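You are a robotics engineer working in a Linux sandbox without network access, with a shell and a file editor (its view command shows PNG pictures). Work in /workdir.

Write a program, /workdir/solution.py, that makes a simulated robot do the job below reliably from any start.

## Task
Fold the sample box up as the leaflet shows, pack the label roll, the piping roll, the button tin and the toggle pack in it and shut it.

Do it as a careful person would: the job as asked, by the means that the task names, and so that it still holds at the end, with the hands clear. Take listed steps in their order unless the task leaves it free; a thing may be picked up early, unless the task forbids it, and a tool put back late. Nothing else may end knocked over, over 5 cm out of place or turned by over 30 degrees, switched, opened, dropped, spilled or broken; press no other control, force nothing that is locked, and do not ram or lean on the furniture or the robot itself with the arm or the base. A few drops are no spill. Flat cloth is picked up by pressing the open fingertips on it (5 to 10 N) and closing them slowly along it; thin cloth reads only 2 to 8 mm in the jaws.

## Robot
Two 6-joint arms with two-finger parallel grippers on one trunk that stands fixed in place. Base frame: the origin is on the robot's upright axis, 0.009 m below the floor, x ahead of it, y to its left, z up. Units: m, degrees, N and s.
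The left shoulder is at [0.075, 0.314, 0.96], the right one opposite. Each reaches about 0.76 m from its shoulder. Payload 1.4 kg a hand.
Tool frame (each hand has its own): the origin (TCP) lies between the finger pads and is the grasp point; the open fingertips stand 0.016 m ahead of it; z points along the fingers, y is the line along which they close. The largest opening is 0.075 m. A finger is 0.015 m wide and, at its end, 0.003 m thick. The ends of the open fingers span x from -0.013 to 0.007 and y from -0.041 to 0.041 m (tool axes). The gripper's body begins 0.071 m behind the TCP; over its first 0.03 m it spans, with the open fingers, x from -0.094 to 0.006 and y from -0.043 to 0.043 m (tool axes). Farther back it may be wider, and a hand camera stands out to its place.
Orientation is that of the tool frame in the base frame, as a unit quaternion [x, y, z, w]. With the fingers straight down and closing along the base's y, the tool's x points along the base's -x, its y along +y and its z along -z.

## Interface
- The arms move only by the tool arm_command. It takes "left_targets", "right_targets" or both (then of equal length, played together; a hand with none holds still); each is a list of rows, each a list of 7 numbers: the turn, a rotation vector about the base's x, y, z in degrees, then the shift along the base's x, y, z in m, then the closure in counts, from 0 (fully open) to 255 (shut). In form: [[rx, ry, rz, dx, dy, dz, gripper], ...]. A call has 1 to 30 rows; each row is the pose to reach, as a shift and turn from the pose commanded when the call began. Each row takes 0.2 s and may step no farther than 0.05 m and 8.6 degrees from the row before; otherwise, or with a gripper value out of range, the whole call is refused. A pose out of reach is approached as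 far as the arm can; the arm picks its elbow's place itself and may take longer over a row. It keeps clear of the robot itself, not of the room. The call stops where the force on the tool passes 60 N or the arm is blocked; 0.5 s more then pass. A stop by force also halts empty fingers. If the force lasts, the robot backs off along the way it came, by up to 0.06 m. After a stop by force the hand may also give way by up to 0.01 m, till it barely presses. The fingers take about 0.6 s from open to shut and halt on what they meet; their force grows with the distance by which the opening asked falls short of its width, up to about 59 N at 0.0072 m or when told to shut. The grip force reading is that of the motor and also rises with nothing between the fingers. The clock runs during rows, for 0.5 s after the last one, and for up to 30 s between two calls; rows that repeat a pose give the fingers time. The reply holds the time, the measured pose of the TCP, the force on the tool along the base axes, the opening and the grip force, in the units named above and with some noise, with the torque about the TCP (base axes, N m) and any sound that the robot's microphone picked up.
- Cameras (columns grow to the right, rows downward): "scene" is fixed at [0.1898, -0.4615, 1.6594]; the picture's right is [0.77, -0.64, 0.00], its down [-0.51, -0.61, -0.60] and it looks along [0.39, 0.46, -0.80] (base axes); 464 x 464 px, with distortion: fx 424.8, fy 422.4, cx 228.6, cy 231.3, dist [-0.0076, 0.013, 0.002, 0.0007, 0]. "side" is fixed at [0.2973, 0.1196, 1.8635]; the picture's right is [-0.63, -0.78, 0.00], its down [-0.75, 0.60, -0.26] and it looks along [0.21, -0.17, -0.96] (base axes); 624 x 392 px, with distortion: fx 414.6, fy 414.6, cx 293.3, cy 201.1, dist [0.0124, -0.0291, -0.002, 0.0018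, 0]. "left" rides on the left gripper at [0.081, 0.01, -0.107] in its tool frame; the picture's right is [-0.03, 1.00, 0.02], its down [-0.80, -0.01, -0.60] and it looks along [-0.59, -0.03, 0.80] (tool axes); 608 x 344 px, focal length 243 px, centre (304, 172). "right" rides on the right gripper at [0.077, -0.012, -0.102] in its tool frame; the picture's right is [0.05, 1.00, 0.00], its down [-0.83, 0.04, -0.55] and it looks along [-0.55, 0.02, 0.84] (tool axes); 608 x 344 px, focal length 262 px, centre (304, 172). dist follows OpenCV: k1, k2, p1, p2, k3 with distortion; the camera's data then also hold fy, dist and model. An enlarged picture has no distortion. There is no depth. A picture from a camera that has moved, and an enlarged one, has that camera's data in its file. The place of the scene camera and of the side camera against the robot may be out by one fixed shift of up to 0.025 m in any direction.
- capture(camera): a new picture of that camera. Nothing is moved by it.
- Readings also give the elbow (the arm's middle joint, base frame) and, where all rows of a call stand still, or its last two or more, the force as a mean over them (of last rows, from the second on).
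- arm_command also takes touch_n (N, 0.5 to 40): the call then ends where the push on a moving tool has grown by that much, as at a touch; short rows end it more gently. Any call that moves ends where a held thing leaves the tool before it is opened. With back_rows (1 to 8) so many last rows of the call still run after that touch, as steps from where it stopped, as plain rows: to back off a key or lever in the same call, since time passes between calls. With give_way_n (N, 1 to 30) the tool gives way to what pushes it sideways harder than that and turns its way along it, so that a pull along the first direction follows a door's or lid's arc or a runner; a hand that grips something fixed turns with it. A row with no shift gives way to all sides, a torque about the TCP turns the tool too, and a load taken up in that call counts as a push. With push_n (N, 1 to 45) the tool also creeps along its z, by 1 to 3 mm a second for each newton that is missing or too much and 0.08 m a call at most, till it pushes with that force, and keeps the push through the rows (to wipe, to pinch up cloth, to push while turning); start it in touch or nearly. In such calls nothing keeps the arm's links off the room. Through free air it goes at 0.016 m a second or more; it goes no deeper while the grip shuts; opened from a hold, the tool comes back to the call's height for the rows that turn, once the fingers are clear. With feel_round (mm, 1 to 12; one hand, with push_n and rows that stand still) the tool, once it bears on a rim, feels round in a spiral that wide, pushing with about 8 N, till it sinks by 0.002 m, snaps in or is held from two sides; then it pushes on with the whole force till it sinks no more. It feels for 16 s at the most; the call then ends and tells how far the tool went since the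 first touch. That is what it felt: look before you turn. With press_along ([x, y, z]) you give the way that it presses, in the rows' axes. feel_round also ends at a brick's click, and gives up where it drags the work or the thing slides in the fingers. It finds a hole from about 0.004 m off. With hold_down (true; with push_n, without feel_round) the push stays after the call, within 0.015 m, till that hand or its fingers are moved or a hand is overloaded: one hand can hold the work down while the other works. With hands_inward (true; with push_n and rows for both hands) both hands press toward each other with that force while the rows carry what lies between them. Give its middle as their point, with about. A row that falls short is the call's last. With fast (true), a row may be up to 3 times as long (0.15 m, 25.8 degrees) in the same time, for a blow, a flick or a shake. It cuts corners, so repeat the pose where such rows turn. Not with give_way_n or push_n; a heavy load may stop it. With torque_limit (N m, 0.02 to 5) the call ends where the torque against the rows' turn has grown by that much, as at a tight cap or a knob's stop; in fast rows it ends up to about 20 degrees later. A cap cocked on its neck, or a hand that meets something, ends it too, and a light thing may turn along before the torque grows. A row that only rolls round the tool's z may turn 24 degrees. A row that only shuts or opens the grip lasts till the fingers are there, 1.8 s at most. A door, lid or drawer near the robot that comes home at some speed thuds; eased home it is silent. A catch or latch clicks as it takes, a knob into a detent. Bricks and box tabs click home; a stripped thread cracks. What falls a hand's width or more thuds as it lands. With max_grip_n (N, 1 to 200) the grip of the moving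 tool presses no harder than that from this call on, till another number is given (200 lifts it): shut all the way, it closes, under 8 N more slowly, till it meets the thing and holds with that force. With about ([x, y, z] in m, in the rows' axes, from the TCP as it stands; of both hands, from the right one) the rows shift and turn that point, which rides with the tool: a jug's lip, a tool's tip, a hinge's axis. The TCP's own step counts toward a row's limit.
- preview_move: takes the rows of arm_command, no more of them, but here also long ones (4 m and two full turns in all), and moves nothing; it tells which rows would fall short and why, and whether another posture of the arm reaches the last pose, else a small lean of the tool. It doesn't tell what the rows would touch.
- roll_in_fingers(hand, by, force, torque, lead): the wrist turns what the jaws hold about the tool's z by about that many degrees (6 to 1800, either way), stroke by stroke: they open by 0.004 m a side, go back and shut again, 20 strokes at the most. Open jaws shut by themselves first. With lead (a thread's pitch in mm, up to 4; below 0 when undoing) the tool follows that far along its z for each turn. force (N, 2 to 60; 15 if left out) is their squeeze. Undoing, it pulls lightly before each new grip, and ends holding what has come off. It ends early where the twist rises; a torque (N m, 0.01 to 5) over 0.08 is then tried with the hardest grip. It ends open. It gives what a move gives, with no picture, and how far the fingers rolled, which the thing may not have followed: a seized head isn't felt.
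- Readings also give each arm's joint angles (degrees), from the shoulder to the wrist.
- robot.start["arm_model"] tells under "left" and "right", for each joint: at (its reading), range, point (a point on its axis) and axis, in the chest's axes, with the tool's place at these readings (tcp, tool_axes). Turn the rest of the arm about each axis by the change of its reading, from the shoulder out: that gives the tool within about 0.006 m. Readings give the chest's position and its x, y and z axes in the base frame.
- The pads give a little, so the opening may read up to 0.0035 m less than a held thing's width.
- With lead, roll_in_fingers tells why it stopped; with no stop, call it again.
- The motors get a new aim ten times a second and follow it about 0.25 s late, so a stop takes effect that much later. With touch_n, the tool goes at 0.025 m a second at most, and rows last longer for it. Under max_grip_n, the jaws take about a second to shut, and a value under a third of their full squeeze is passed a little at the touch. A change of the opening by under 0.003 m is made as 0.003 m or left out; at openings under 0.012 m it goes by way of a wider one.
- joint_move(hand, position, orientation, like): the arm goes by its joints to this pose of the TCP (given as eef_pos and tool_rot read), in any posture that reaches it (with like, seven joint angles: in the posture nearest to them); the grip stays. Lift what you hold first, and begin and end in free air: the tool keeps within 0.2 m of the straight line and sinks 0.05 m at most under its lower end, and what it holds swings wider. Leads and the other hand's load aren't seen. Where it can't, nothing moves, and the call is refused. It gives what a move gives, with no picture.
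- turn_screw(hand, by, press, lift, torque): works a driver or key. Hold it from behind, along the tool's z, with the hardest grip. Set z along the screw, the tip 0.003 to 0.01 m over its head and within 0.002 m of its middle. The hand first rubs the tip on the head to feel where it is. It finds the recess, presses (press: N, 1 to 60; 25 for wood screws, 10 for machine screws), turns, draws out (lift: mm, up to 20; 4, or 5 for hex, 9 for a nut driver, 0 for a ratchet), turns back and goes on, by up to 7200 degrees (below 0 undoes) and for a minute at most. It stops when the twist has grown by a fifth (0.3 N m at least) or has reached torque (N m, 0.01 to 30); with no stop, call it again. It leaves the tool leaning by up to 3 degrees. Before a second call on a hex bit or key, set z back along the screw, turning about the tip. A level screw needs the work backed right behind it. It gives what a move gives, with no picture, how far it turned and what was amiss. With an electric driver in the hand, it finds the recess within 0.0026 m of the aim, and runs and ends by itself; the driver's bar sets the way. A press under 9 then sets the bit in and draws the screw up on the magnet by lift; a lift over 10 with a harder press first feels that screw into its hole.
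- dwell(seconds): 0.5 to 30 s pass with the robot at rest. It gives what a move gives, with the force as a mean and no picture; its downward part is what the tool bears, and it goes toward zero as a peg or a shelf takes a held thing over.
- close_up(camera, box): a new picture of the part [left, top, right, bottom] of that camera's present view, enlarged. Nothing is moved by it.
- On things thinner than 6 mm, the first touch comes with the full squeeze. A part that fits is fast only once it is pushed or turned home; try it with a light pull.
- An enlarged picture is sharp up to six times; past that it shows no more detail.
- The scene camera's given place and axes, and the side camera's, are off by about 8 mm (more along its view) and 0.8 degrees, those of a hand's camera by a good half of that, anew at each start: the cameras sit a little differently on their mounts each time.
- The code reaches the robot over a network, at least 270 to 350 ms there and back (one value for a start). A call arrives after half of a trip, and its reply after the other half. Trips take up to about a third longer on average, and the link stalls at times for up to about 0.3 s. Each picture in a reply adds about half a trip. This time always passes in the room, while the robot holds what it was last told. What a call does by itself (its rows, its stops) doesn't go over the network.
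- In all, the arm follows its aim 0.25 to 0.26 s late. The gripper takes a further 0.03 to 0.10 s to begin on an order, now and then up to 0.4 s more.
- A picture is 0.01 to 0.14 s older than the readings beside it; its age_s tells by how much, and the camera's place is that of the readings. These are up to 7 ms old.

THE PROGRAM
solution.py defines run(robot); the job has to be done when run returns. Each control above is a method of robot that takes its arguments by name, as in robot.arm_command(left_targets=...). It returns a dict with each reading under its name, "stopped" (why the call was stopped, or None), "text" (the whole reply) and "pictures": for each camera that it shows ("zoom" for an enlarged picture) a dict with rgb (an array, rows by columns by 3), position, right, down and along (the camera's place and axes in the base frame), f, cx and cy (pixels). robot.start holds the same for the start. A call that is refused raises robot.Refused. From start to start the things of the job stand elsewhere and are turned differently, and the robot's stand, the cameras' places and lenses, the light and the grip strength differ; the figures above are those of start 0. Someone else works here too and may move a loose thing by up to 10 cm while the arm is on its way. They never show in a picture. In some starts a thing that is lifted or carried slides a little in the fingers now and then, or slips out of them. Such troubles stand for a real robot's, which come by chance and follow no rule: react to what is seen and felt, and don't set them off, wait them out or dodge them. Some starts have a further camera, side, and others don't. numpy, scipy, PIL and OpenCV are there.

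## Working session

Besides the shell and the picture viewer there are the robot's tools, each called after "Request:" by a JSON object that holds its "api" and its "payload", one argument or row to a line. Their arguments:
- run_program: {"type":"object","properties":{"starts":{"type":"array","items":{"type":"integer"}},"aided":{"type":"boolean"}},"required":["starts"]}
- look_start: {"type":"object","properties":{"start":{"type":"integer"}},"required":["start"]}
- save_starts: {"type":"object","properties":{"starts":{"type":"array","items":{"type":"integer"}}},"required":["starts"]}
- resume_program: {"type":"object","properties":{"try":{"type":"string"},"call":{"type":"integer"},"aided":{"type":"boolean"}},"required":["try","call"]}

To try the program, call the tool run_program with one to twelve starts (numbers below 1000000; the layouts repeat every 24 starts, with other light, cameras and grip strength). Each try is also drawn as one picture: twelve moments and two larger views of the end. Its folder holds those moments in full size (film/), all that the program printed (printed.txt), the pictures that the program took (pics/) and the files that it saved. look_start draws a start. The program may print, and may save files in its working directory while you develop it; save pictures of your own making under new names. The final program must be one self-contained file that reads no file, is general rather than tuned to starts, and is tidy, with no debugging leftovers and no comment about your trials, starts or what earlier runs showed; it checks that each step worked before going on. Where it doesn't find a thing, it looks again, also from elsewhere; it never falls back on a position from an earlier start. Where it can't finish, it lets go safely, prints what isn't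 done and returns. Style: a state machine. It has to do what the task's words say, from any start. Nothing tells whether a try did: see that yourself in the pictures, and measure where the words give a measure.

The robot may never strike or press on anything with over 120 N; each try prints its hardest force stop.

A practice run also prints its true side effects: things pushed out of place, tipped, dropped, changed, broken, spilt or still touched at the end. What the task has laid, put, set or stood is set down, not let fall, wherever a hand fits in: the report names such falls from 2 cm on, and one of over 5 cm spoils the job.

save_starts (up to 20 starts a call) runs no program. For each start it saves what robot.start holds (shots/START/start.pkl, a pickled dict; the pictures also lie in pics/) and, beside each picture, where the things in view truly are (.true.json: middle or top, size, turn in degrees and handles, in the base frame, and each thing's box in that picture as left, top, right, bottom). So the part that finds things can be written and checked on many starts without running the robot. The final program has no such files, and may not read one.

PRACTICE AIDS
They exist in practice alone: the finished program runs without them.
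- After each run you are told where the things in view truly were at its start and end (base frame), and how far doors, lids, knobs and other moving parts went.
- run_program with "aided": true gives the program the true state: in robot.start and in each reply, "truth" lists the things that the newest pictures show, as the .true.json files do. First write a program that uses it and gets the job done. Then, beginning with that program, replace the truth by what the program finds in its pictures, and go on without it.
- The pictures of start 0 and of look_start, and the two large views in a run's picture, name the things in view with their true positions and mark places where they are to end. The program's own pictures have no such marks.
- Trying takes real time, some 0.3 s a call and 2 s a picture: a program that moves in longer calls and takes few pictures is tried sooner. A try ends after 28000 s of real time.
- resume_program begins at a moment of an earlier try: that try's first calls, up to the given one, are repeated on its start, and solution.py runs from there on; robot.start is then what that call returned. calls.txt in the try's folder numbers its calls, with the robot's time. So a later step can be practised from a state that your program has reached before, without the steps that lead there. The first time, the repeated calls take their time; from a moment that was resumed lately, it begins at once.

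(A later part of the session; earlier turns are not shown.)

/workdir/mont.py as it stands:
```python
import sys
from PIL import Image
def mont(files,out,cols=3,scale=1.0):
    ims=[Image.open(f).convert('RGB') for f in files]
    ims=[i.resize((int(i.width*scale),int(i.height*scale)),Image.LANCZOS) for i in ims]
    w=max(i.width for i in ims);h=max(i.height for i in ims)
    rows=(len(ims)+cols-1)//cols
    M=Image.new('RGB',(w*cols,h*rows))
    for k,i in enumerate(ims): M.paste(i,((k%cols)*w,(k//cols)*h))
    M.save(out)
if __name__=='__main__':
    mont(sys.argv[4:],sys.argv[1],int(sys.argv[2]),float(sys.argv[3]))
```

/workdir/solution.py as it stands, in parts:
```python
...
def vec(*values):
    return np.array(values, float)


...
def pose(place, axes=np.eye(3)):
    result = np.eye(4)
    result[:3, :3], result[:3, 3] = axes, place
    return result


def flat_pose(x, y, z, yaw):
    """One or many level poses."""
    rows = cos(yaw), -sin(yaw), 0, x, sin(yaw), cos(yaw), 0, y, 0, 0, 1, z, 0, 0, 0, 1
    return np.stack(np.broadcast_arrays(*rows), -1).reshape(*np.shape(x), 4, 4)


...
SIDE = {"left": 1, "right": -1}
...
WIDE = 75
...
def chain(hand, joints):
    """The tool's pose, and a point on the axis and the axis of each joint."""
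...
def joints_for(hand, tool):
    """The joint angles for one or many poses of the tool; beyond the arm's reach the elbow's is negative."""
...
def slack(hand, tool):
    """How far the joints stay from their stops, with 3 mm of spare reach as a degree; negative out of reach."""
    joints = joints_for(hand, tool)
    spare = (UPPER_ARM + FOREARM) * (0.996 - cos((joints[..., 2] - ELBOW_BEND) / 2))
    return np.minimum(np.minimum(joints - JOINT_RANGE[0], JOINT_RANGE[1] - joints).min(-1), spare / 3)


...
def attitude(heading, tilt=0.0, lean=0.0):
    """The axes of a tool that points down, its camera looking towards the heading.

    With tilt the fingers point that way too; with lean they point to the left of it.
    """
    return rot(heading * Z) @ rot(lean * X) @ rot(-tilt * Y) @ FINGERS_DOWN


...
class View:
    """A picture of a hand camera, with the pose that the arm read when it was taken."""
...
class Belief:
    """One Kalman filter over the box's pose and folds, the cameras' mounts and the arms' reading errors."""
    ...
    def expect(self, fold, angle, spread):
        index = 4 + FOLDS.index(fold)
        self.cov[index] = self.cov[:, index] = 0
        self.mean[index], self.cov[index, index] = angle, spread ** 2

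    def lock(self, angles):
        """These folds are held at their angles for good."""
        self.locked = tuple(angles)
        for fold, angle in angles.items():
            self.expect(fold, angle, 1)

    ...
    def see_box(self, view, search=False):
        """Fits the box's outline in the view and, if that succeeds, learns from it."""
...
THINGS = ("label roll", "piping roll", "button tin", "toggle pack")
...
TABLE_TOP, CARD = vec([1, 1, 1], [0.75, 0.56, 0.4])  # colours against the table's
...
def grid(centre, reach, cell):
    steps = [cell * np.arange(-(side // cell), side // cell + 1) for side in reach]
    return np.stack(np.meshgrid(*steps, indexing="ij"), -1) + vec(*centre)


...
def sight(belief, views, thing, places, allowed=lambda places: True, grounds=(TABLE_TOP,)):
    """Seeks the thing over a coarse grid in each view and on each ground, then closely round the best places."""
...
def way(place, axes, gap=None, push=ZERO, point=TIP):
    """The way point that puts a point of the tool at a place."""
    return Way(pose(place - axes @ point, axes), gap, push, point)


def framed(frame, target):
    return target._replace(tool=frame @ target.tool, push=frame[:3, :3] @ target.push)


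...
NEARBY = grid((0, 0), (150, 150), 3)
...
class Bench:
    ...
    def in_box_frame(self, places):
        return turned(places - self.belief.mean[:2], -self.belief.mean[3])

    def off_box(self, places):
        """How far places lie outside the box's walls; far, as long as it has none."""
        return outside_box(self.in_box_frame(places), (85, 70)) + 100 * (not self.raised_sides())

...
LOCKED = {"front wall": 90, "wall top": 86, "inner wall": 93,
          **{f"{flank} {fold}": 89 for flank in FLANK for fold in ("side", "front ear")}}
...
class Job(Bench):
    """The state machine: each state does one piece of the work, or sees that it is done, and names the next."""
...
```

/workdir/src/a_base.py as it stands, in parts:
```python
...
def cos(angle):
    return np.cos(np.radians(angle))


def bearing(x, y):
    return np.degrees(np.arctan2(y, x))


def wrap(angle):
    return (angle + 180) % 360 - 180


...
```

Request:
{"api": "run_program", "payload": {
  "starts": [18,19,20,21,22,23]
}}

```text
start 18: the program ran to its end; ended at 1731 s after 606 calls; force stops 0; side effects: none; picture: runs/131_start18/film.png
truly, at the start (base frame, m): sample box middle [0.447, -0.134, 0.738], turned -99.0 degrees; label roll middle [0.366, -0.33, 0.746]; sample box inside top [0.449, -0.135, 0.739], turned -99.0 degrees; piping roll middle [0.692, 0.216, 0.747]; button tin middle [0.614, 0.133, 0.746], turned 22.0 degrees; toggle pack middle [0.558, -0.388, 0.746], turned -68.0 degrees; sample box right front ear middle [0.335, -0.229, 0.738], turned to -0.0 degrees (shut 90.0, open 0.0); sample box right side middle [0.431, -0.243, 0.738], turned to 0.0 degrees (shut 90.0, open 0.0); sample box wall top middle [0.327, -0.116, 0.738], turned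 to -0.0 degrees (shut 90.0, open 0.0); sample box front wall middle [0.353, -0.12, 0.738], turned to -0.0 degrees (shut 90.0, open 0.0); sample box inner wall middle [0.301, -0.112, 0.738], turned to -0.0 degrees (shut 90.0, open 0.0); sample box right back ear middle [0.524, -0.257, 0.738], turned to 0.0 degrees (shut 90.0, open 0.0); sample box left front ear middle [0.368, -0.011, 0.738], turned to -0.0 degrees (shut 90.0, open 0.0); sample box back wall middle [0.542, -0.149, 0.738], turned to -0.0 degrees (shut 90.0, open 0.0); sample box left side middle [0.464, -0.026, 0.738], turned to 0.0 degrees (shut 90.0, open 0.0); sample box right lid wing middle [0.618, -0.262, 0.738], turned to 0.0 degrees (shut 90.0, open 0.0)
truly, at the end (base frame, m): sample box middle [0.413, -0.073, 0.738], turned -8.0 degrees; label roll middle [0.374, -0.094, 0.749]; sample box inside top [0.413, -0.072, 0.739], turned -8.0 degrees; piping roll middle [0.45, -0.045, 0.75]; button tin middle [0.38, -0.035, 0.749], turned -177.0 degrees; toggle pack middle [0.447, -0.103, 0.749], turned 171.0 degrees; sample box left front ear middle [0.346, -0.133, 0.761], turned to 89.6 degrees (shut 90.0, open 0.0); sample box wall top middle [0.403, -0.141, 0.785], turned to 86.0 degrees (shut 90.0, open 0.0); sample box front wall middle [0.403, -0.144, 0.761], turned to 89.4 degrees (shut 90.0, open 0.0); sample box inner wall middle [0.404, -0.137, 0.762], turned to 93.1 degrees (shut 90.0, open 0.0); sample box lid flap middle [0.404, -0.133, 0.76], turned to 84.6 degrees (shut 90.0, open 0.0); sample box right front ear middle [0.46, -0.149, 0.761], turned to 89.6 degrees (shut 90.0, open 0.0); sample box left side middle [0.327, -0.061, 0.761], turned to 89.9 degrees (shut 90.0, open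 0.0); sample box left lid wing middle [0.333, -0.057, 0.764], turned to 92.2 degrees (shut 90.0, open 0.0); sample box lid middle [0.414, -0.066, 0.782], turned to 95.0 degrees (shut 90.0, open 0.0); sample box right lid wing middle [0.492, -0.08, 0.764], turned to 99.7 degrees (shut 90.0, open 0.0)
truly, parts that move: sample box right front ear turns from 90 (shut) to 0 (open) degrees: -0 at the start, -4.7 to 148.5 on the way, 89.6 at the end; sample box right side turns from 90 (shut) to 0 (open) degrees: 0 at the start, 0 to 136.7 on the way, 89.8 at the end; sample box wall top turns from 90 (shut) to 0 (open) degrees: -0 at the start, -0 to 97.7 on the way, 86 at the end; sample box front wall turns from 90 (shut) to 0 (open) degrees: -0 at the start, -0 to 91.3 on the way, 89.4 at the end; sample box inner wall turns from 90 (shut) to 0 (open) degrees: -0 at the start, -0 to 100.3 on the way, 93.1 at the end; sample box right back ear turns from 90 (shut) to 0 (open) degrees: 0 at the start, -4.6 to 153.1 on the way, 89.4 at the end; sample box left front ear turns from 90 (shut) to 0 (open) degrees: -0 at the start, -14.1 to 149.4 on the way, 89.6 at the end; sample box back wall turns from 90 (shut) to 0 (open) degrees: -0 at the start, -0.9 to 90.7 on the way, 87.5 at the end
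While trying to pack the things: the button tin slipped out of the fingers.

start 19: the program ran to its end; ended at 1858 s after 630 calls; force stops 0; side effects: none; picture: runs/131_start19/film.png
truly, at the start (base frame, m): sample box middle [0.507, 0.14, 0.75], turned 98.0 degrees; label roll middle [0.519, 0.333, 0.758]; sample box inside top [0.506, 0.14, 0.752], turned 98.0 degrees; piping roll middle [0.473, -0.139, 0.758]; button tin middle [0.68, -0.117, 0.759], turned -47.0 degrees; toggle pack middle [0.444, 0.38, 0.759], turned -150.0 degrees; sample box right lid wing middle [0.308, 0.214, 0.75], turned to 0.0 degrees (shut 90.0, open 0.0); sample box right back ear middle [0.399, 0.237, 0.75], turned to 0.0 degrees (shut 90.0, open 0.0)
truly, at the end (base frame, m): sample box middle [0.411, -0.056, 0.75], turned 5.0 degrees; label roll middle [0.44, -0.028, 0.761]; sample box inside top [0.411, -0.054, 0.752], turned 5.0 degrees; piping roll middle [0.38, -0.086, 0.761]; button tin middle [0.452, -0.074, 0.762], turned 27.0 degrees; toggle pack middle [0.376, -0.034, 0.762], turned -176.0 degrees; sample box left front ear middle [0.359, -0.129, 0.774], turned to 89.6 degrees (shut 90.0, open 0.0); sample box wall top middle [0.417, -0.124, 0.798], turned to 85.2 degrees (shut 90.0, open 0.0); sample box front wall middle [0.417, -0.128, 0.774], turned to 89.4 degrees (shut 90.0, open 0.0); sample box inner wall middle [0.416, -0.121, 0.775], turned to 93.9 degrees (shut 90.0, open 0.0); sample box lid flap middle [0.416, -0.116, 0.773], turned to 84.9 degrees (shut 90.0, open 0.0); sample box left side middle [0.325, -0.063, 0.774], turned to 89.6 degrees (shut 90.0, open 0.0); sample box left lid wing middle [0.332, -0.057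, 0.777], turned to 99.6 degrees (shut 90.0, open 0.0); sample box right front ear middle [0.474, -0.12, 0.774], turned to 89.6 degrees (shut 90.0, open 0.0); sample box lid middle [0.411, -0.049, 0.795], turned to 94.7 degrees (shut 90.0, open 0.0); sample box left back ear middle [0.346, 0.008, 0.774], turned to 89.4 degrees (shut 90.0, open 0.0)
truly, parts that move: sample box right lid wing turns from 90 (shut) to 0 (open) degrees: 0 at the start, 0 to 166.5 on the way, 98.3 at the end; sample box right back ear turns from 90 (shut) to 0 (open) degrees: 0 at the start, -5.9 to 153.3 on the way, 89.4 at the end; sample box right side turns from 90 (shut) to 0 (open) degrees: 0 at the start, 0 to 137.3 on the way, 89.3 at the end; sample box lid turns from 90 (shut) to 0 (open) degrees: -0 at the start, -0.2 to 94.7 on the way, 94.7 at the end; sample box lid flap turns from 90 (shut) to 0 (open) degrees: -0 at the start, -0 to 117.7 on the way, 84.9 at the end; sample box back wall turns from 90 (shut) to 0 (open) degrees: -0 at the start, -0.9 to 90.7 on the way, 87.5 at the end; sample box right front ear turns from 90 (shut) to 0 (open) degrees: -0 at the start, -5.9 to 148.9 on the way, 89.6 at the end; sample box left lid wing turns from 90 (shut) to 0 (open) degrees: 0 at the start, 0 to 168.9 on the way, 99.6 at the end

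start 20: the program ran to its end; ended at 1687 s after 603 calls; force stops 0; side effects: none; picture: runs/131_start20/film.png
truly, at the start (base frame, m): sample box middle [0.513, 0.001, 0.742], turned -146.0 degrees; label roll middle [0.35, -0.227, 0.75]; sample box inside top [0.514, -0.001, 0.743], turned -146.0 degrees; piping roll middle [0.355, -0.364, 0.75]; button tin middle [0.506, 0.238, 0.751], turned -7.0 degrees; toggle pack middle [0.371, 0.174, 0.751], turned 13.0 degrees; sample box inner wall middle [0.429, 0.123, 0.742], turned to 0.0 degrees (shut 90.0, open 0.0); sample box right front ear middle [0.367, 0.019, 0.742], turned to -0.0 degrees (shut 90.0, open 0.0); sample box wall top middle [0.444, 0.102, 0.742], turned to -0.0 degrees (shut 90.0, open 0.0); sample box front wall middle [0.459, 0.079, 0.742], turned to -0.0 degrees (shut 90.0, open 0.0); sample box right side middle [0.422, -0.062, 0.742], turned to 0.0 degrees (shut 90.0, open 0.0); sample box right back ear middle [0.476, -0.139, 0.742], turned to 0.0 degrees (shut 90.0, open 0.0); sample box left front ear middle [0.548, 0.143, 0.742], turned to -0.0 degrees (shut 90.0, open 0.0); sample box right lid wing middle [0.537, -0.211, 0.742], turned to 0.0 degrees (shut 90.0, open 0.0); sample box back wall middle [0.567, -0.078, 0.742], turned to -0.0 degrees (shut 90.0, open 0.0); sample box left side middle [0.604, 0.063, 0.742], turned to 0.0 degrees (shut 90.0, open 0.0)
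truly, at the end (base frame, m): sample box middle [0.403, -0.052, 0.742], turned -3.0 degrees; label roll middle [0.366, -0.066, 0.753]; sample box inside top [0.403, -0.05, 0.743], turned -3.0 degrees; piping roll middle [0.439, -0.072, 0.753]; button tin middle [0.441, -0.014, 0.754], turned -34.0 degrees; toggle pack middle [0.374, -0.009, 0.754], turned -8.0 degrees; sample box left front ear middle [0.342, -0.117, 0.765], turned to 89.6 degrees (shut 90.0, open 0.0); sample box wall top middle [0.399, -0.12, 0.789], turned to 86.2 degrees (shut 90.0, open 0.0); sample box front wall middle [0.399, -0.124, 0.765], turned to 89.4 degrees (shut 90.0, open 0.0); sample box inner wall middle [0.4, -0.117, 0.766], turned to 92.9 degrees (shut 90.0, open 0.0); sample box lid flap middle [0.4, -0.112, 0.765], turned to 85.2 degrees (shut 90.0, open 0.0); sample box right front ear middle [0.456, -0.124, 0.765], turned to 89.6 degrees (shut 90.0, open 0.0); sample box left side middle [0.317, -0.047, 0.765], turned to 90.3 degrees (shut 90.0, open 0.0); sample box left lid wing middle [0.325, -0.043, 0.769], turned to 99.5 degrees (shut 90.0, open 0.0); sample box lid middle [0.404, -0.045, 0.786], turned to 94.5 degrees (shut 90.0, open 0.0); sample box left back ear middle [0.348, 0.02, 0.765], turned to 89.9 degrees (shut 90.0, open 0.0)
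truly, parts that move: sample box inner wall turns from 90 (shut) to 0 (open) degrees: 0 at the start, 0 to 111.2 on the way, 92.9 at the end; sample box right front ear turns from 90 (shut) to 0 (open) degrees: -0 at the start, -20.1 to 148.8 on the way, 89.6 at the end; sample box wall top turns from 90 (shut) to 0 (open) degrees: -0 at the start, -0 to 97.7 on the way, 86.2 at the end; sample box front wall turns from 90 (shut) to 0 (open) degrees: -0 at the start, -0 to 91.4 on the way, 89.4 at the end; sample box right side turns from 90 (shut) to 0 (open) degrees: 0 at the start, 0 to 143.3 on the way, 90.1 at the end; sample box right back ear turns from 90 (shut) to 0 (open) degrees: 0 at the start, -20.1 to 154.6 on the way, 89.9 at the end; sample box left front ear turns from 90 (shut) to 0 (open) degrees: -0 at the start, -14.4 to 146.3 on the way, 89.6 at the end; sample box right lid wing turns from 90 (shut) to 0 (open) degrees: 0 at the start, 0 to 168.9 on the way, 99.8 at the end
While trying to fold up the lid's wings: the box is not where it was.

start 21: the program ran to its end; ended at 1651 s after 596 calls; force stops 0; side effects: none; picture: runs/131_start21/film.png
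truly, at the start (base frame, m): sample box middle [0.497, -0.074, 0.74], turned 39.0 degrees; label roll middle [0.375, -0.371, 0.748]; sample box inside top [0.496, -0.073, 0.741], turned 39.0 degrees; piping roll middle [0.295, 0.172, 0.748]; button tin middle [0.458, 0.233, 0.749], turned -9.0 degrees; toggle pack middle [0.511, -0.339, 0.748], turned -107.0 degrees; sample box lid flap middle [0.325, 0.135, 0.74], turned to -0.0 degrees (shut 90.0, open 0.0); sample box lid middle [0.38, 0.069, 0.74], turned to 0.0 degrees (shut 90.0, open 0.0); sample box left lid wing middle [0.301, 0.008, 0.74], turned to -0.0 degrees (shut 90.0, open 0.0); sample box right lid wing middle [0.455, 0.134, 0.74], turned to -0.0 degrees (shut 90.0, open 0.0); sample box left side middle [0.412, -0.144, 0.74], turned to -0.0 degrees (shut 90.0, open 0.0); sample box left front ear middle [0.474, -0.22, 0.74], turned to 0.0 degrees (shut 90.0, open 0.0); sample box back wall middle [0.437, -0.001, 0.74], turned to -0.0 degrees (shut 90.0, open 0.0); sample box left back ear middle [0.352, -0.071, 0.74], turned to -0.0 degrees (shut 90.0, open 0.0); sample box right back ear middle [0.522, 0.069, 0.74], turned to -0.0 degrees (shut 90.0, open 0.0); sample box front wall middle [0.558, -0.148, 0.74], turned to 0.0 degrees (shut 90.0, open 0.0)
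truly, at the end (base frame, m): sample box middle [0.393, -0.057, 0.74], turned 0.0 degrees; label roll middle [0.357, -0.081, 0.751]; sample box inside top [0.393, -0.055, 0.741], turned 0.0 degrees; piping roll middle [0.428, -0.019, 0.751]; button tin middle [0.354, -0.016, 0.752], turned -91.0 degrees; sample box left front ear middle [0.336, -0.125, 0.763], turned to 89.6 degrees (shut 90.0, open 0.0); sample box wall top middle [0.393, -0.125, 0.787], turned to 84.9 degrees (shut 90.0, open 0.0); sample box front wall middle [0.393, -0.129, 0.763], turned to 89.4 degrees (shut 90.0, open 0.0); sample box inner wall middle [0.393, -0.122, 0.764], turned to 94.2 degrees (shut 90.0, open 0.0); sample box lid flap middle [0.393, -0.117, 0.761], turned to 84.4 degrees (shut 90.0, open 0.0); sample box right front ear middle [0.45, -0.126, 0.763], turned to 89.6 degrees (shut 90.0, open 0.0); sample box left side middle [0.307, -0.056, 0.763], turned to 90.0 degrees (shut 90.0, open 0.0); sample box left lid wing middle [0.314, -0.051, 0.766], turned to 99.6 degrees (shut 90.0, open 0.0); sample box lid middle [0.393, -0.05, 0.783], turned to 95.2 degrees (shut 90.0, open 0.0); sample box left back ear middle [0.334, 0.012, 0.763], turned to 89.4 degrees (shut 90.0, open 0.0); sample box right side middle [0.48, -0.057, 0.763], turned to 90.1 degrees (shut 90.0, open 0.0)
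truly, parts that move: sample box lid flap turns from 90 (shut) to 0 (open) degrees: -0 at the start, -0 to 116.5 on the way, 84.4 at the end; sample box lid turns from 90 (shut) to 0 (open) degrees: 0 at the start, -0.2 to 95.3 on the way, 95.2 at the end; sample box left lid wing turns from 90 (shut) to 0 (open) degrees: -0 at the start, -0 to 169.2 on the way, 99.6 at the end; sample box right lid wing turns from 90 (shut) to 0 (open) degrees: -0 at the start, -0 to 167.8 on the way, 98.9 at the end; sample box left side turns from 90 (shut) to 0 (open) degrees: -0 at the start, -0 to 140.5 on the way, 90 at the end; sample box left front ear turns from 90 (shut) to 0 (open) degrees: 0 at the start, -12.6 to 150.1 on the way, 89.6 at the end; sample box back wall turns from 90 (shut) to 0 (open) degrees: -0 at the start, -0.9 to 90.6 on the way, 87.5 at the end; sample box left back ear turns from 90 (shut) to 0 (open) degrees: -0 at the start, -12.6 to 153.7 on the way, 89.4 at the end
While trying to fold up the lid's wings: the box is not where it was.

start 22: the program ran to its end; ended at 1655 s after 571 calls; force stops 0; side effects: none; picture: runs/131_start22/film.png
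truly, at the start (base frame, m): sample box middle [0.443, 0.111, 0.739], turned -119.0 degrees; label roll middle [0.643, 0.255, 0.746]; sample box inside top [0.444, 0.11, 0.74], turned -119.0 degrees; piping roll middle [0.331, 0.322, 0.746]; button tin middle [0.381, -0.264, 0.748], turned -132.0 degrees; toggle pack middle [0.288, -0.076, 0.748], turned -134.0 degrees; sample box left front ear middle [0.411, 0.254, 0.739], turned to -0.0 degrees (shut 90.0, open 0.0); sample box inner wall middle [0.313, 0.183, 0.739], turned to 0.0 degrees (shut 90.0, open 0.0); sample box wall top middle [0.336, 0.17, 0.739], turned to -0.0 degrees (shut 90.0, open 0.0); sample box front wall middle [0.36, 0.157, 0.739], turned to -0.0 degrees (shut 90.0, open 0.0); sample box left side middle [0.497, 0.207, 0.739], turned to 0.0 degrees (shut 90.0, open 0.0); sample box right front ear middle [0.304, 0.062, 0.739], turned to -0.0 degrees (shut 90.0, open 0.0); sample box right side middle [0.389, 0.014, 0.739], turned to 0.0 degrees (shut 90.0, open 0.0); sample box right back ear middle [0.472, -0.032, 0.739], turned to 0.0 degrees (shut 90.0, open 0.0); sample box left back ear middle [0.579, 0.16, 0.739], turned to 0.0 degrees (shut 90.0, open 0.0); sample box back wall middle [0.526, 0.064, 0.739], turned to -0.0 degrees (shut 90.0, open 0.0)
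truly, at the end (base frame, m): sample box middle [0.401, -0.059, 0.739], turned -2.0 degrees; label roll middle [0.433, -0.032, 0.749]; piping roll middle [0.364, -0.021, 0.749]; button tin middle [0.363, -0.075, 0.751], turned -51.0 degrees; toggle pack middle [0.433, -0.085, 0.751], turned -3.0 degrees; sample box left front ear middle [0.341, -0.125, 0.762], turned to 89.6 degrees (shut 90.0, open 0.0); sample box wall top middle [0.398, -0.127, 0.786], turned to 85.4 degrees (shut 90.0, open 0.0); sample box front wall middle [0.398, -0.13, 0.762], turned to 89.4 degrees (shut 90.0, open 0.0); sample box inner wall middle [0.398, -0.123, 0.763], turned to 93.7 degrees (shut 90.0, open 0.0); sample box lid flap middle [0.398, -0.119, 0.766], turned to 86.9 degrees (shut 90.0, open 0.0); sample box right front ear middle [0.455, -0.129, 0.762], turned to 89.6 degrees (shut 90.0, open 0.0); sample box left side middle [0.314, -0.055, 0.762], turned to 89.6 degrees (shut 90.0, open 0.0); sample box left lid wing middle [0.322, -0.051, 0.768], turned to 99.6 degrees (shut 90.0, open 0.0); sample box lid middle [0.401, -0.052, 0.786], turned to 92.7 degrees (shut 90.0, open 0.0); sample box left back ear middle [0.344, 0.012, 0.762], turned to 89.4 degrees (shut 90.0, open 0.0); sample box right lid wing middle [0.48, -0.058, 0.768], turned to 99.0 degrees (shut 90.0, open 0.0)
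truly, parts that move: sample box left front ear turns from 90 (shut) to 0 (open) degrees: -0 at the start, -11.4 to 149.5 on the way, 89.6 at the end; sample box inner wall turns from 90 (shut) to 0 (open) degrees: 0 at the start, 0 to 107.8 on the way, 93.7 at the end; sample box wall top turns from 90 (shut) to 0 (open) degrees: -0 at the start, -0 to 97.5 on the way, 85.4 at the end; sample box front wall turns from 90 (shut) to 0 (open) degrees: -0 at the start, -0 to 91.3 on the way, 89.4 at the end; sample box left side turns from 90 (shut) to 0 (open) degrees: 0 at the start, 0 to 140 on the way, 89.6 at the end; sample box right front ear turns from 90 (shut) to 0 (open) degrees: -0 at the start, -4.2 to 148.7 on the way, 89.6 at the end; sample box right side turns from 90 (shut) to 0 (open) degrees: 0 at the start, 0 to 136.5 on the way, 89.9 at the end; sample box right back ear turns from 90 (shut) to 0 (open) degrees: 0 at the start, -4.1 to 154.8 on the way, 89.4 at the end
While trying to fold up the lid's wings: the box is not where it was.

start 23: the program ran to its end; ended at 1671 s after 601 calls; force stops 0; side effects: none; picture: runs/131_start23/film.png
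truly, at the start (base frame, m): sample box middle [0.437, 0.104, 0.744], turned -61.0 degrees; label roll middle [0.53, -0.238, 0.752]; sample box inside top [0.438, 0.105, 0.746], turned -61.0 degrees; piping roll middle [0.389, -0.148, 0.753]; button tin middle [0.391, 0.31, 0.753], turned 67.0 degrees; toggle pack middle [0.524, 0.407, 0.753], turned 32.0 degrees; sample box right front ear middle [0.404, -0.039, 0.744], turned to -0.0 degrees (shut 90.0, open 0.0); sample box left front ear middle [0.298, 0.154, 0.744], turned to -0.0 degrees (shut 90.0, open 0.0); sample box inner wall middle [0.306, 0.033, 0.744], turned to 0.0 degrees (shut 90.0, open 0.0); sample box wall top middle [0.329, 0.046, 0.744], turned to -0.0 degrees (shut 90.0, open 0.0); sample box left side middle [0.384, 0.201, 0.744], turned to 0.0 degrees (shut 90.0, open 0.0); sample box front wall middle [0.353, 0.059, 0.744], turned to -0.0 degrees (shut 90.0, open 0.0); sample box right side middle [0.489, 0.008, 0.744], turned to 0.0 degrees (shut 90.0, open 0.0); sample box left back ear middle [0.467, 0.246, 0.744], turned to 0.0 degrees (shut 90.0, open 0.0); sample box back wall middle [0.52, 0.15, 0.744], turned to -0.0 degrees (shut 90.0, open 0.0); sample box right back ear middle [0.572, 0.053, 0.744], turned to 0.0 degrees (shut 90.0, open 0.0)
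truly, at the end (base frame, m): sample box middle [0.405, 0.004, 0.744], turned -50.0 degrees; label roll middle [0.368, 0.02, 0.755]; sample box inside top [0.406, 0.005, 0.746], turned -50.0 degrees; piping roll middle [0.383, -0.294, 0.753]; button tin middle [0.451, 0.002, 0.756], turned -75.0 degrees; toggle pack middle [0.401, 0.049, 0.756], turned -51.0 degrees; sample box left lid wing middle [0.452, 0.148, 0.846], turned to 96.3 degrees (shut 90.0, open 0.0); sample box left side middle [0.349, 0.071, 0.768], turned to 90.1 degrees (shut 90.0, open 0.0); sample box left back ear middle [0.418, 0.094, 0.768], turned to 90.3 degrees (shut 90.0, open 0.0); sample box wall top middle [0.352, -0.04, 0.792], turned to 84.2 degrees (shut 90.0, open 0.0); sample box lid flap middle [0.533, 0.112, 0.904], turned to 67.9 degrees (shut 90.0, open 0.0); sample box front wall middle [0.35, -0.042, 0.768], turned to 89.4 degrees (shut 90.0, open 0.0); sample box inner wall middle [0.355, -0.037, 0.769], turned to 94.8 degrees (shut 90.0, open 0.0); sample box lid middle [0.513, 0.096, 0.833], turned to 11.4 degrees (shut 90.0, open 0.0); sample box right side middle [0.46, -0.062, 0.768], turned to 90.4 degrees (shut 90.0, open 0.0); sample box left front ear middle [0.316, 0.004, 0.768], turned to 89.6 degrees (shut 90.0, open 0.0)
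truly, parts that move: sample box right front ear turns from 90 (shut) to 0 (open) degrees: -0 at the start, -12.6 to 149.2 on the way, 89.6 at the end; sample box left front ear turns from 90 (shut) to 0 (open) degrees: -0 at the start, -11.7 to 150 on the way, 89.6 at the end; sample box inner wall turns from 90 (shut) to 0 (open) degrees: 0 at the start, 0 to 109.3 on the way, 94.8 at the end; sample box wall top turns from 90 (shut) to 0 (open) degrees: -0 at the start, -0 to 98.1 on the way, 84.2 at the end; sample box left side turns from 90 (shut) to 0 (open) degrees: 0 at the start, 0 to 140.1 on the way, 90.1 at the end; sample box front wall turns from 90 (shut) to 0 (open) degrees: -0 at the start, -0 to 91.3 on the way, 89.4 at the end; sample box right side turns from 90 (shut) to 0 (open) degrees: 0 at the start, 0 to 140.5 on the way, 90.4 at the end; sample box left back ear turns from 90 (shut) to 0 (open) degrees: 0 at the start, -11.7 to 153.8 on the way, 90.3 at the end
While trying to pack the things: the right hand cannot reach its work.
While trying to pack the things: the right hand cannot reach its work.
While trying to pack the things: the right hand cannot reach its work.
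While trying to pack the things: the right hand cannot reach its work.
While trying to pack the things: the right hand cannot reach its work.
While trying to pack the things: the right hand cannot reach its work.
While trying to pack the things: the right hand cannot reach its work.
While trying to pack the things: the right hand cannot reach its work.
Not done: pack the things.
Not done: shut the lid.
```

```bash
cd /workdir; tail -42 runs/131_start23/calls.txt | cut -c1-200; ls runs/131_start23/pics | grep png | tail -14
```

```text
560 1594.2 s arm_command
561 1595.4 s arm_command
562 1598.3 s arm_command
563 1598.6 s capture
564 1601.8 s arm_command
565 1604.6 s arm_command
566 1605.0 s capture
567 1608.0 s arm_command
568 1609.3 s arm_command
569 1610.6 s arm_command
570 1613.5 s arm_command
571 1613.9 s capture
572 1617.0 s arm_command
573 1619.8 s arm_command
574 1620.2 s capture
575 1623.3 s arm_command
576 1624.6 s arm_command
577 1625.9 s arm_command
578 1628.8 s arm_command
579 1629.1 s capture
580 1632.2 s arm_command
581 1635.1 s arm_command
582 1635.4 s capture
583 1638.5 s arm_command
584 1639.7 s arm_command
585 1641.0 s arm_command
586 1643.8 s arm_command
587 1644.1 s capture
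588 1647.2 s arm_command
589 1650.1 s arm_command
590 1650.4 s capture
591 1653.5 s arm_command
592 1654.8 s arm_command
593 1656.1 s arm_command
594 1659.0 s arm_command
595 1659.4 s capture
596 1662.5 s arm_command
597 1665.3 s arm_command
598 1665.7 s capture
599 1668.8 s arm_command
600 1670.1 s arm_command
601 1671.3 s arm_command
604_left.png
607_right.png
612_left.png
615_right.png
620_left.png
624_right.png
629_left.png
632_right.png
637_left.png
640_right.png
645_left.png
648_right.png
653_left.png
656_right.png
```

View /workdir/runs/131_start23/film.png

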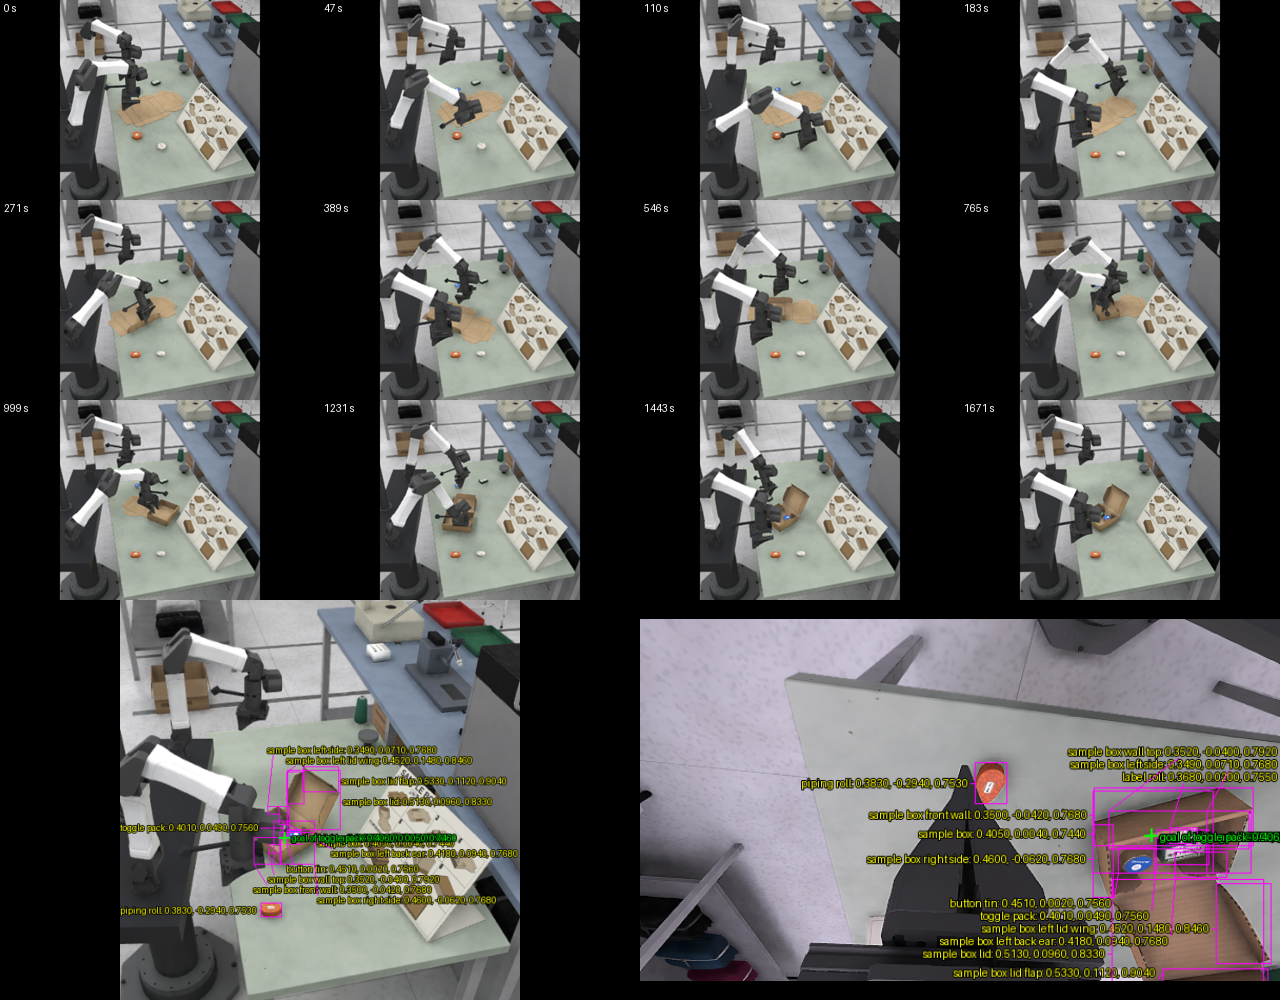

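```bash
cd /workdir && sed -n 505,560p runs/131_start23/calls.txt | awk '{printf "%s:%s:%s  ",$1,$2,substr($4,1,3)} END{print ""}'; grep -v -E "^[0-9]+ [0-9.]+ s (arm_command|capture|dwell)$" runs/131_start23/calls.txt | head; cat > /tmp/t23.py <<'E'
import sys; sys.path.insert(0,'/workdir')
from solution import *
np.set_printoptions(precision=1,suppress=True,linewidth=200)
for z in (733,744,752,760):
    box=flat_pose(405,4,z,-50)
    ov=framed(box,way(vec(0,-35,115),attitude(90,11),WIDE))
    park=way(vec(270,-370,z+184),attitude(12,-3))
    print(z,'overview',joints_for('right',ov.tool),round(float(slack('right',ov.tool)),1),'park',joints_for('right',park.tool),round(float(slack('right',park.tool)),1))
    lowest=min(park.tool[2,3],ov.tool[2,3])
    tools=[chain('right',j)[0] for j in np.linspace(joints_for('right',park.tool),joints_for('right',ov.tool),7)]
    print([round(float(slack('right',pose(max(0,lowest-t[2,3])*Z)@t)),1) for t in tools])
E
python3 /tmp/t23.py
```

```text
505:1458.8:arm  506:1461.6:arm  507:1465.7:arm  508:1466.0:cap  509:1470.2:arm  510:1476.5:arm  511:1476.8:cap  512:1480.4:arm  513:1481.7:arm  514:1486.5:arm  515:1487.8:arm  516:1488.8:arm  517:1493.4:arm  518:1497.5:arm  519:1497.8:cap  520:1500.9:arm  521:1506.6:arm  522:1508.8:arm  523:1511.0:arm  524:1513.2:arm  525:1513.5:cap  526:1516.9:arm  527:1520.9:arm  528:1521.2:cap  529:1525.6:arm  530:1530.3:arm  531:1530.6:cap  532:1534.8:arm  533:1535.1:cap  534:1538.2:arm  535:1538.5:cap  536:1544.4:arm  537:1548.4:arm  538:1548.7:cap  539:1553.0:arm  540:1553.3:cap  541:1556.3:arm  542:1556.7:cap  543:1562.6:arm  544:1563.8:arm  545:1565.1:arm  546:1568.0:arm  547:1568.3:cap  548:1571.4:arm  549:1574.2:arm  550:1574.6:cap  551:1577.7:arm  552:1579.0:arm  553:1580.4:arm  554:1583.3:arm  555:1583.6:cap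  556:1586.7:arm  557:1589.5:arm  558:1589.8:cap  559:1592.9:arm  560:1594.2:arm  
270 782.3 s joint_move
271 783.3 s joint_move
274 789.1 s joint_move
275 790.2 s joint_move
337 955.6 s joint_move
338 956.6 s joint_move
733 overview [41.5 36.4 82.1 50.5 90.3  1.4] 29.0 park [-12.5   1.6 114.4  66.7  91.2 -24.5] 21.3
[21.3, 24.0, 26.7, 29.4, 32.1, 33.7, 29.0]
744 overview [41.5 35.8 80.5 52.6 90.3  1.4] 27.7 park [-12.5   1.1 112.4  69.3  91.2 -24.5] 18.7
[18.7, 21.5, 24.3, 27.1, 29.8, 32.3, 27.7]
752 overview [41.5 35.4 79.3 54.3 90.3  1.4] 26.7 park [-12.5   0.8 110.8  71.1  91.2 -24.5] 16.9
[16.9, 19.7, 22.5, 25.3, 28.1, 30.9, 26.7]
760 overview [41.5 35.1 78.  55.9 90.3  1.4] 25.7 park [-12.5   0.6 109.2  72.9  91.2 -24.5] 15.1
[15.1, 17.9, 20.8, 23.6, 26.4, 29.3, 25.7]
```

```bash
cd /workdir && P=runs/131_start23/pics; L=$(ls $P | grep png | tail -22 | head -8); echo $L; set -- $L; python3 mont.py v/m131.png 2 1 $P/$1 $P/$2 $P/$6 $P/$7 $P/$8; cat $P/${2%.png}.json | head -c 900
```

```text
581_right.png 585_right.png 588_right.png 590_right.png 592_right.png 595_left.png 597_left.png 599_left.png
{"position": [0.3044, -0.0855, 0.9591], "right": [-0.7173, 0.6969, 0.0049], "down": [0.431, 0.4381, 0.7889], "along": [0.5476, 0.5679, -0.6145], "f": 250.2, "cx": 304.0, "cy": 172.0, "age_s": 0.031}
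```

View /workdir/v/m131.png

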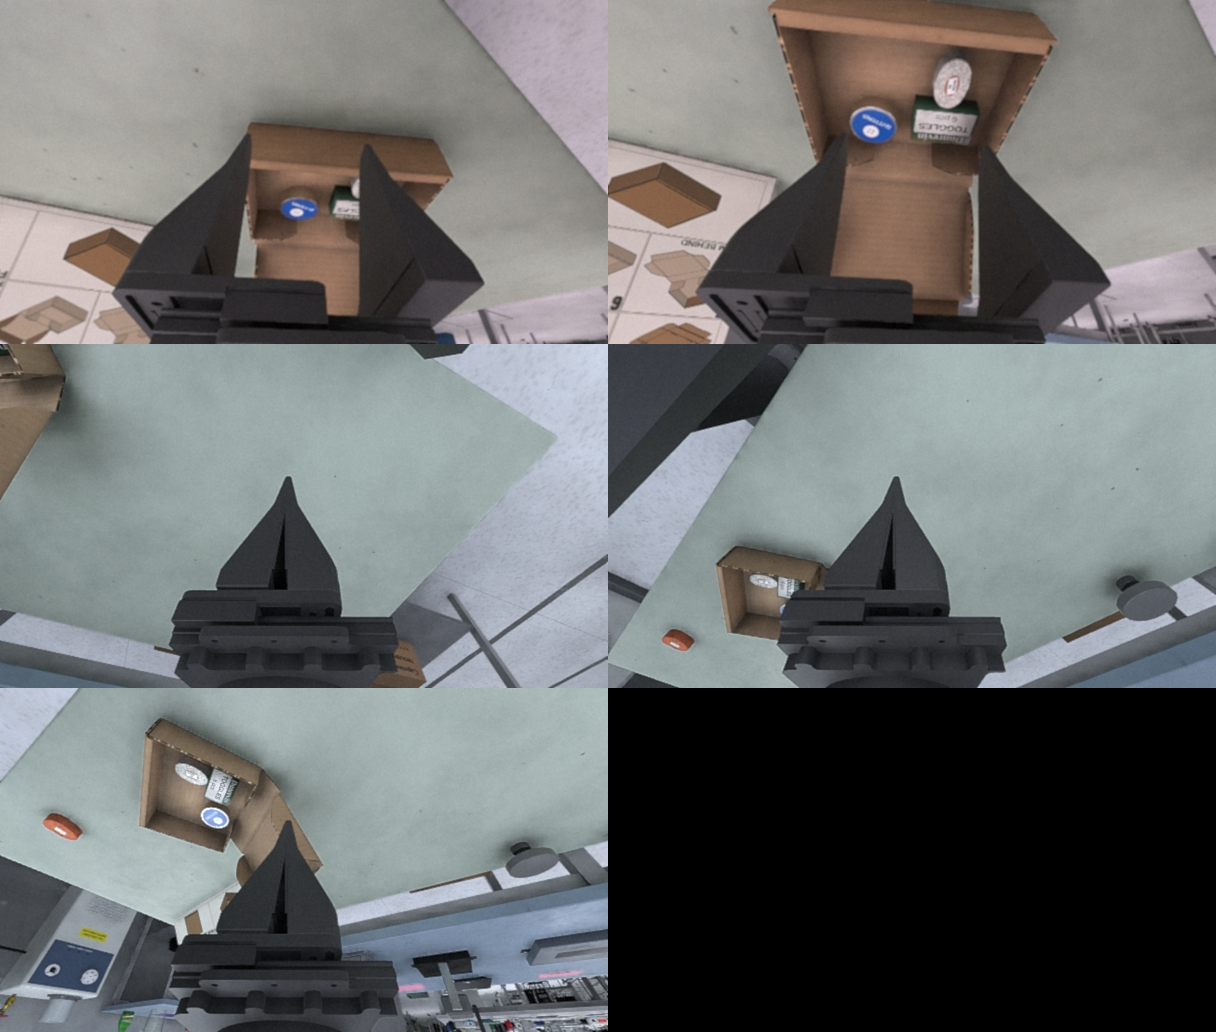

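```bash
cd /workdir && cat > dev/replay.py <<'E'
import sys,json,glob,os; sys.path.insert(0,'/workdir')
from solution import *
from PIL import Image
np.set_printoptions(precision=1,suppress=True,linewidth=200)
def mount(p,r,d,a):
    u,_,v=np.linalg.svd(np.c_[r,d,a]); return pose(1000*vec(*p),u@v)
M={'left':mount([0.081,0.01,-0.107],[-0.03,1,0.02],[-0.8,-0.01,-0.6],[-0.59,-0.03,0.8]),'right':mount([0.077,-0.012,-0.102],[0.05,1,0],[-0.83,0.04,-0.55],[-0.55,0.02,0.84])}
def load(f):
    p=json.load(open(f[:-4]+'.json')); p['rgb']=np.array(Image.open(f).convert('RGB')); hand=f[:-4].split('_')[-1]
    return View(hand,p,mount(p['position'],p['right'],p['down'],p['along'])@inv(M[hand]))
def open_box(x,y,z,yaw):
    b=Belief(); b.mean[:4]=x,y,z,yaw; b.cov[:4,:4]=np.diag(np.square([15,15,3,6.]))
    b.lock(LOCKED)
    for f,a,s in (('left back ear',90,2),('right back ear',90,2),('back wall',48,8),('lid',12,8),('flap',65,5),('left wing',96,4),('right wing',96,4)): b.expect(f,a,s)
    return b
E
cat > /tmp/r23.py <<'E'
import sys; sys.path.insert(0,'/workdir/dev')
from replay import *
P='/workdir/runs/131_start23/pics/'
b=open_box(405,4,744,-50)
V={n:load(glob.glob(P+'%d_*.png'%n)[0]) for n in (581,585,588,590,592,595,597,599,604,607)}
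for n in (585,581,607,592,599,604,597,585): print(n,b.see_box(V[n]) or b.see_box(V[n],True),end=' ')
print(b.mean[:4])
class R: start={h+k:v for h in SIDE for k,v in (('_tool_rot',[0,1,0,0]),('_eef_pos',[.3,0,1]))}
j=Job(R); j.belief=b
for t in THINGS:
    s=sight(b,[V[585]],t,b.mean[:2]+NEARBY,j.vacant,[CARD]); print(t,'%.2f'%s.likeness,j.in_box_frame(s.place))
for ns in ((588,590,592),(595,597,599)):
    s=sight(b,[V[n] for n in ns],'label roll',grid((430,0),(330,660),3),lambda p:(j.off_box(p)>10)&(p[...,0]>300)&(abs(p[...,1])<590)&((p[...,1]>100)|(p[...,0]<560))); print(ns,s)
E
python3 /tmp/r23.py
```

```text
585 True 581 True 607 True 592 True 599 True 604 True 597 True 585 True [406.8   0.8 744.1 -50.4]
label roll 0.52 [-35.9 -18.3]
piping roll 0.26 [  2.2 -46. ]
button tin 0.80 [32.  37.1]
toggle pack 0.58 [-37.6  29.8]
(588, 590, 592) Sighting(likeness=np.float64(0.5828297929001974), place=array([795., 589.]), yaw=162)
(595, 597, 599) Sighting(likeness=np.float64(0.5937247364016325), place=array([770., 557.]), yaw=54)
```

```bash
cd /workdir; nproc; cat > dev/overviews.py <<'E'
import sys; sys.path.insert(0,'/workdir/dev')
from replay import *
from multiprocessing import Pool
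ZS=dict(zip(range(12,24),(733,733,738,743,733,734,738,750,742,740,739,744)))
class R: start={h+k:v for h in SIDE for k,v in (('_tool_rot',[0,1,0,0]),('_eef_pos',[.3,0,1]))}
def one(d):
    cv2.setNumThreads(1)
    out=[];z=ZS[int(d.split('start')[1])];last=None
    for f in sorted(glob.glob(d+'/pics/*_right.png'))[-30:]:
        v=load(f); B=v.tool@inv(way(vec(0,-35,115),attitude(90,11)).tool)
        if B[2,2]<cos(9) or abs(B[2,3]-z)>22 or norm(B[:2,3]-(400,0))>70 or abs(wrap(bearing(*B[:2,0])+50))>25: continue
        b=open_box(*B[:2,3],z,bearing(*B[:2,0]))
        ok=b.see_box(v) or b.see_box(v,True)
        j=Job(R); j.belief=b; last=f
        out.append('%s %s %d '%(d[-7:],os.path.basename(f)[:3],ok)+' | '.join('%s %.2f %s'%(t[:3],s.likeness,j.in_box_frame(s.place).round().astype(int)) for t in THINGS for s in [sight(b,[v],t,b.mean[:2]+NEARBY,j.vacant,[CARD])]))
    return out,last
if __name__=='__main__':
    res=Pool(4).map(one,sorted(glob.glob('/workdir/runs/13[01]_*')))
    for o,_ in res: print('\n'.join(o))
    open('/tmp/lasts','w').write(' '.join(l for _,l in res if l))
E
OMP_NUM_THREADS=1 OPENBLAS_NUM_THREADS=1 timeout 550 python3 dev/overviews.py
```

```text
2


start14 660 1 lab 0.81 [33 27] | pip 0.13 [65 46] | but 0.37 [29 24] | tog 0.42 [31 27]
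start14 681 1 lab 0.81 [33 27] | pip 0.13 [-9 29] | but 0.34 [34 25] | tog 0.41 [34 27]
start14 716 1 lab 0.80 [33 27] | pip 0.68 [-35 -24] | but 0.35 [34 25] | tog 0.43 [33 27]
start14 737 1 lab 0.70 [ 40 -14] | pip 0.74 [-36 -21] | but 0.70 [ 39 -18] | tog 0.60 [-37  31]
start15 513 1 lab 0.78 [28 39] | pip 0.17 [-29 -55] | but 0.41 [26 37] | tog 0.53 [28 36]
start15 535 1 lab 0.76 [29 38] | pip 0.21 [-40  34] | but 0.32 [33 37] | tog 0.49 [30 36]
start15 570 1 lab 0.76 [29 40] | pip 0.68 [-36 -19] | but 0.31 [33 37] | tog 0.49 [30 37]
start15 590 1 lab 0.61 [ 40 -10] | pip 0.68 [-36 -20] | but 0.82 [ 39 -15] | tog 0.46 [ 39 -15]
start16 541 1 lab 0.30 [69 -2] | pip 0.76 [34 31] | but 0.20 [68  4] | tog 0.22 [66 -3]
start16 563 1 lab 0.52 [-35  27] | pip 0.76 [34 30] | but 0.38 [-34  23] | tog 0.79 [-39  26]
start16 584 1 lab 0.58 [-37 -20] | pip 0.75 [35 31] | but 0.35 [-35 -29] | tog 0.68 [-39  30]
start16 604 1 lab 0.58 [-37 -20] | pip 0.44 [34 36] | but 0.80 [ 37 -17] | tog 0.68 [-38  29]
start17 507 1 lab 0.81 [38 38] | pip 0.23 [-71 -55] | but 0.35 [34 36] | tog 0.44 [37 37]
start17 529 1 lab 0.81 [38 38] | pip 0.13 [-7 28] | but 0.34 [36 35] | tog 0.45 [38 36]
start17 564 1 lab 0.81 [38 38] | pip 0.66 [-35 -22] | but 0.35 [34 35] | tog 0.46 [38 36]
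start17 585 1 lab 0.72 [ 42 -15] | pip 0.66 [-35 -22] | but 0.77 [ 40 -20] | tog 0.51 [ 41 -15]
start18 503 1 lab 0.29 [71 56] | pip 0.66 [33 36] | but 0.20 [71 56] | tog 0.17 [71 56]
start18 550 1 lab 0.60 [-41  42] | pip 0.67 [33 37] | but 0.80 [-40  37] | tog 0.42 [-40  40]
start18 570 1 lab 0.63 [-39 -15] | pip 0.69 [33 37] | but 0.48 [-42  45] | tog 0.42 [-38 -20]
start18 591 1 lab 0.67 [-37 -22] | pip 0.64 [32 38] | but 0.50 [-41  44] | tog 0.38 [-38 -19]
start19 592 1 lab 0.81 [32 27] | pip 0.27 [ 11 -26] | but 0.55 [31 20] | tog 0.72 [-36  23]
start19 612 1 lab 0.80 [33 25] | pip 0.57 [-35 -28] | but 0.54 [33 18] | tog 0.57 [-35  28]
start19 630 1 lab 0.51 [35 16] | pip 0.30 [-71 -51] | but 0.75 [ 38 -11] | tog 0.42 [36 15]
start20 538 1 lab 0.68 [38 48] | pip 0.16 [-15  38] | but 0.76 [37 42] | tog 0.48 [38 44]
start20 560 1 lab 0.69 [38 44] | pip 0.23 [-19 -32] | but 0.67 [37 40] | tog 0.46 [39 41]
start20 581 1 lab 0.70 [39 42] | pip 0.29 [  8 -28] | but 0.75 [38 37] | tog 0.47 [39 36]
start20 601 1 lab 0.71 [38 47] | pip 0.66 [ 39 -20] | but 0.71 [37 42] | tog 0.45 [38 45]
start21 527 1 lab 0.20 [70 55] | pip 0.69 [35 33] | but 0.18 [70 56] | tog 0.09 [71 27]
start21 549 1 lab 0.59 [-41  47] | pip 0.70 [35 32] | but 0.83 [-40  40] | tog 0.44 [-42  40]
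start21 568 1 lab 0.47 [-38  51] | pip 0.75 [35 34] | but 0.39 [-33  42] | tog 0.33 [-42 -28]

start23 540 1 lab 0.52 [35 46] | pip 0.20 [-16  39] | but 0.81 [32 40] | tog 0.38 [36 43]
start23 564 1 lab 0.54 [34 45] | pip 0.22 [-26 -41] | but 0.81 [32 40] | tog 0.74 [-37  29]
start23 581 1 lab 0.48 [33 43] | pip 0.37 [-71 -55] | but 0.77 [34 35] | tog 0.37 [33 39]
start23 585 1 lab 0.53 [-36 -17] | pip 0.25 [-70 -56] | but 0.81 [33 39] | tog 0.58 [-38  31]
```

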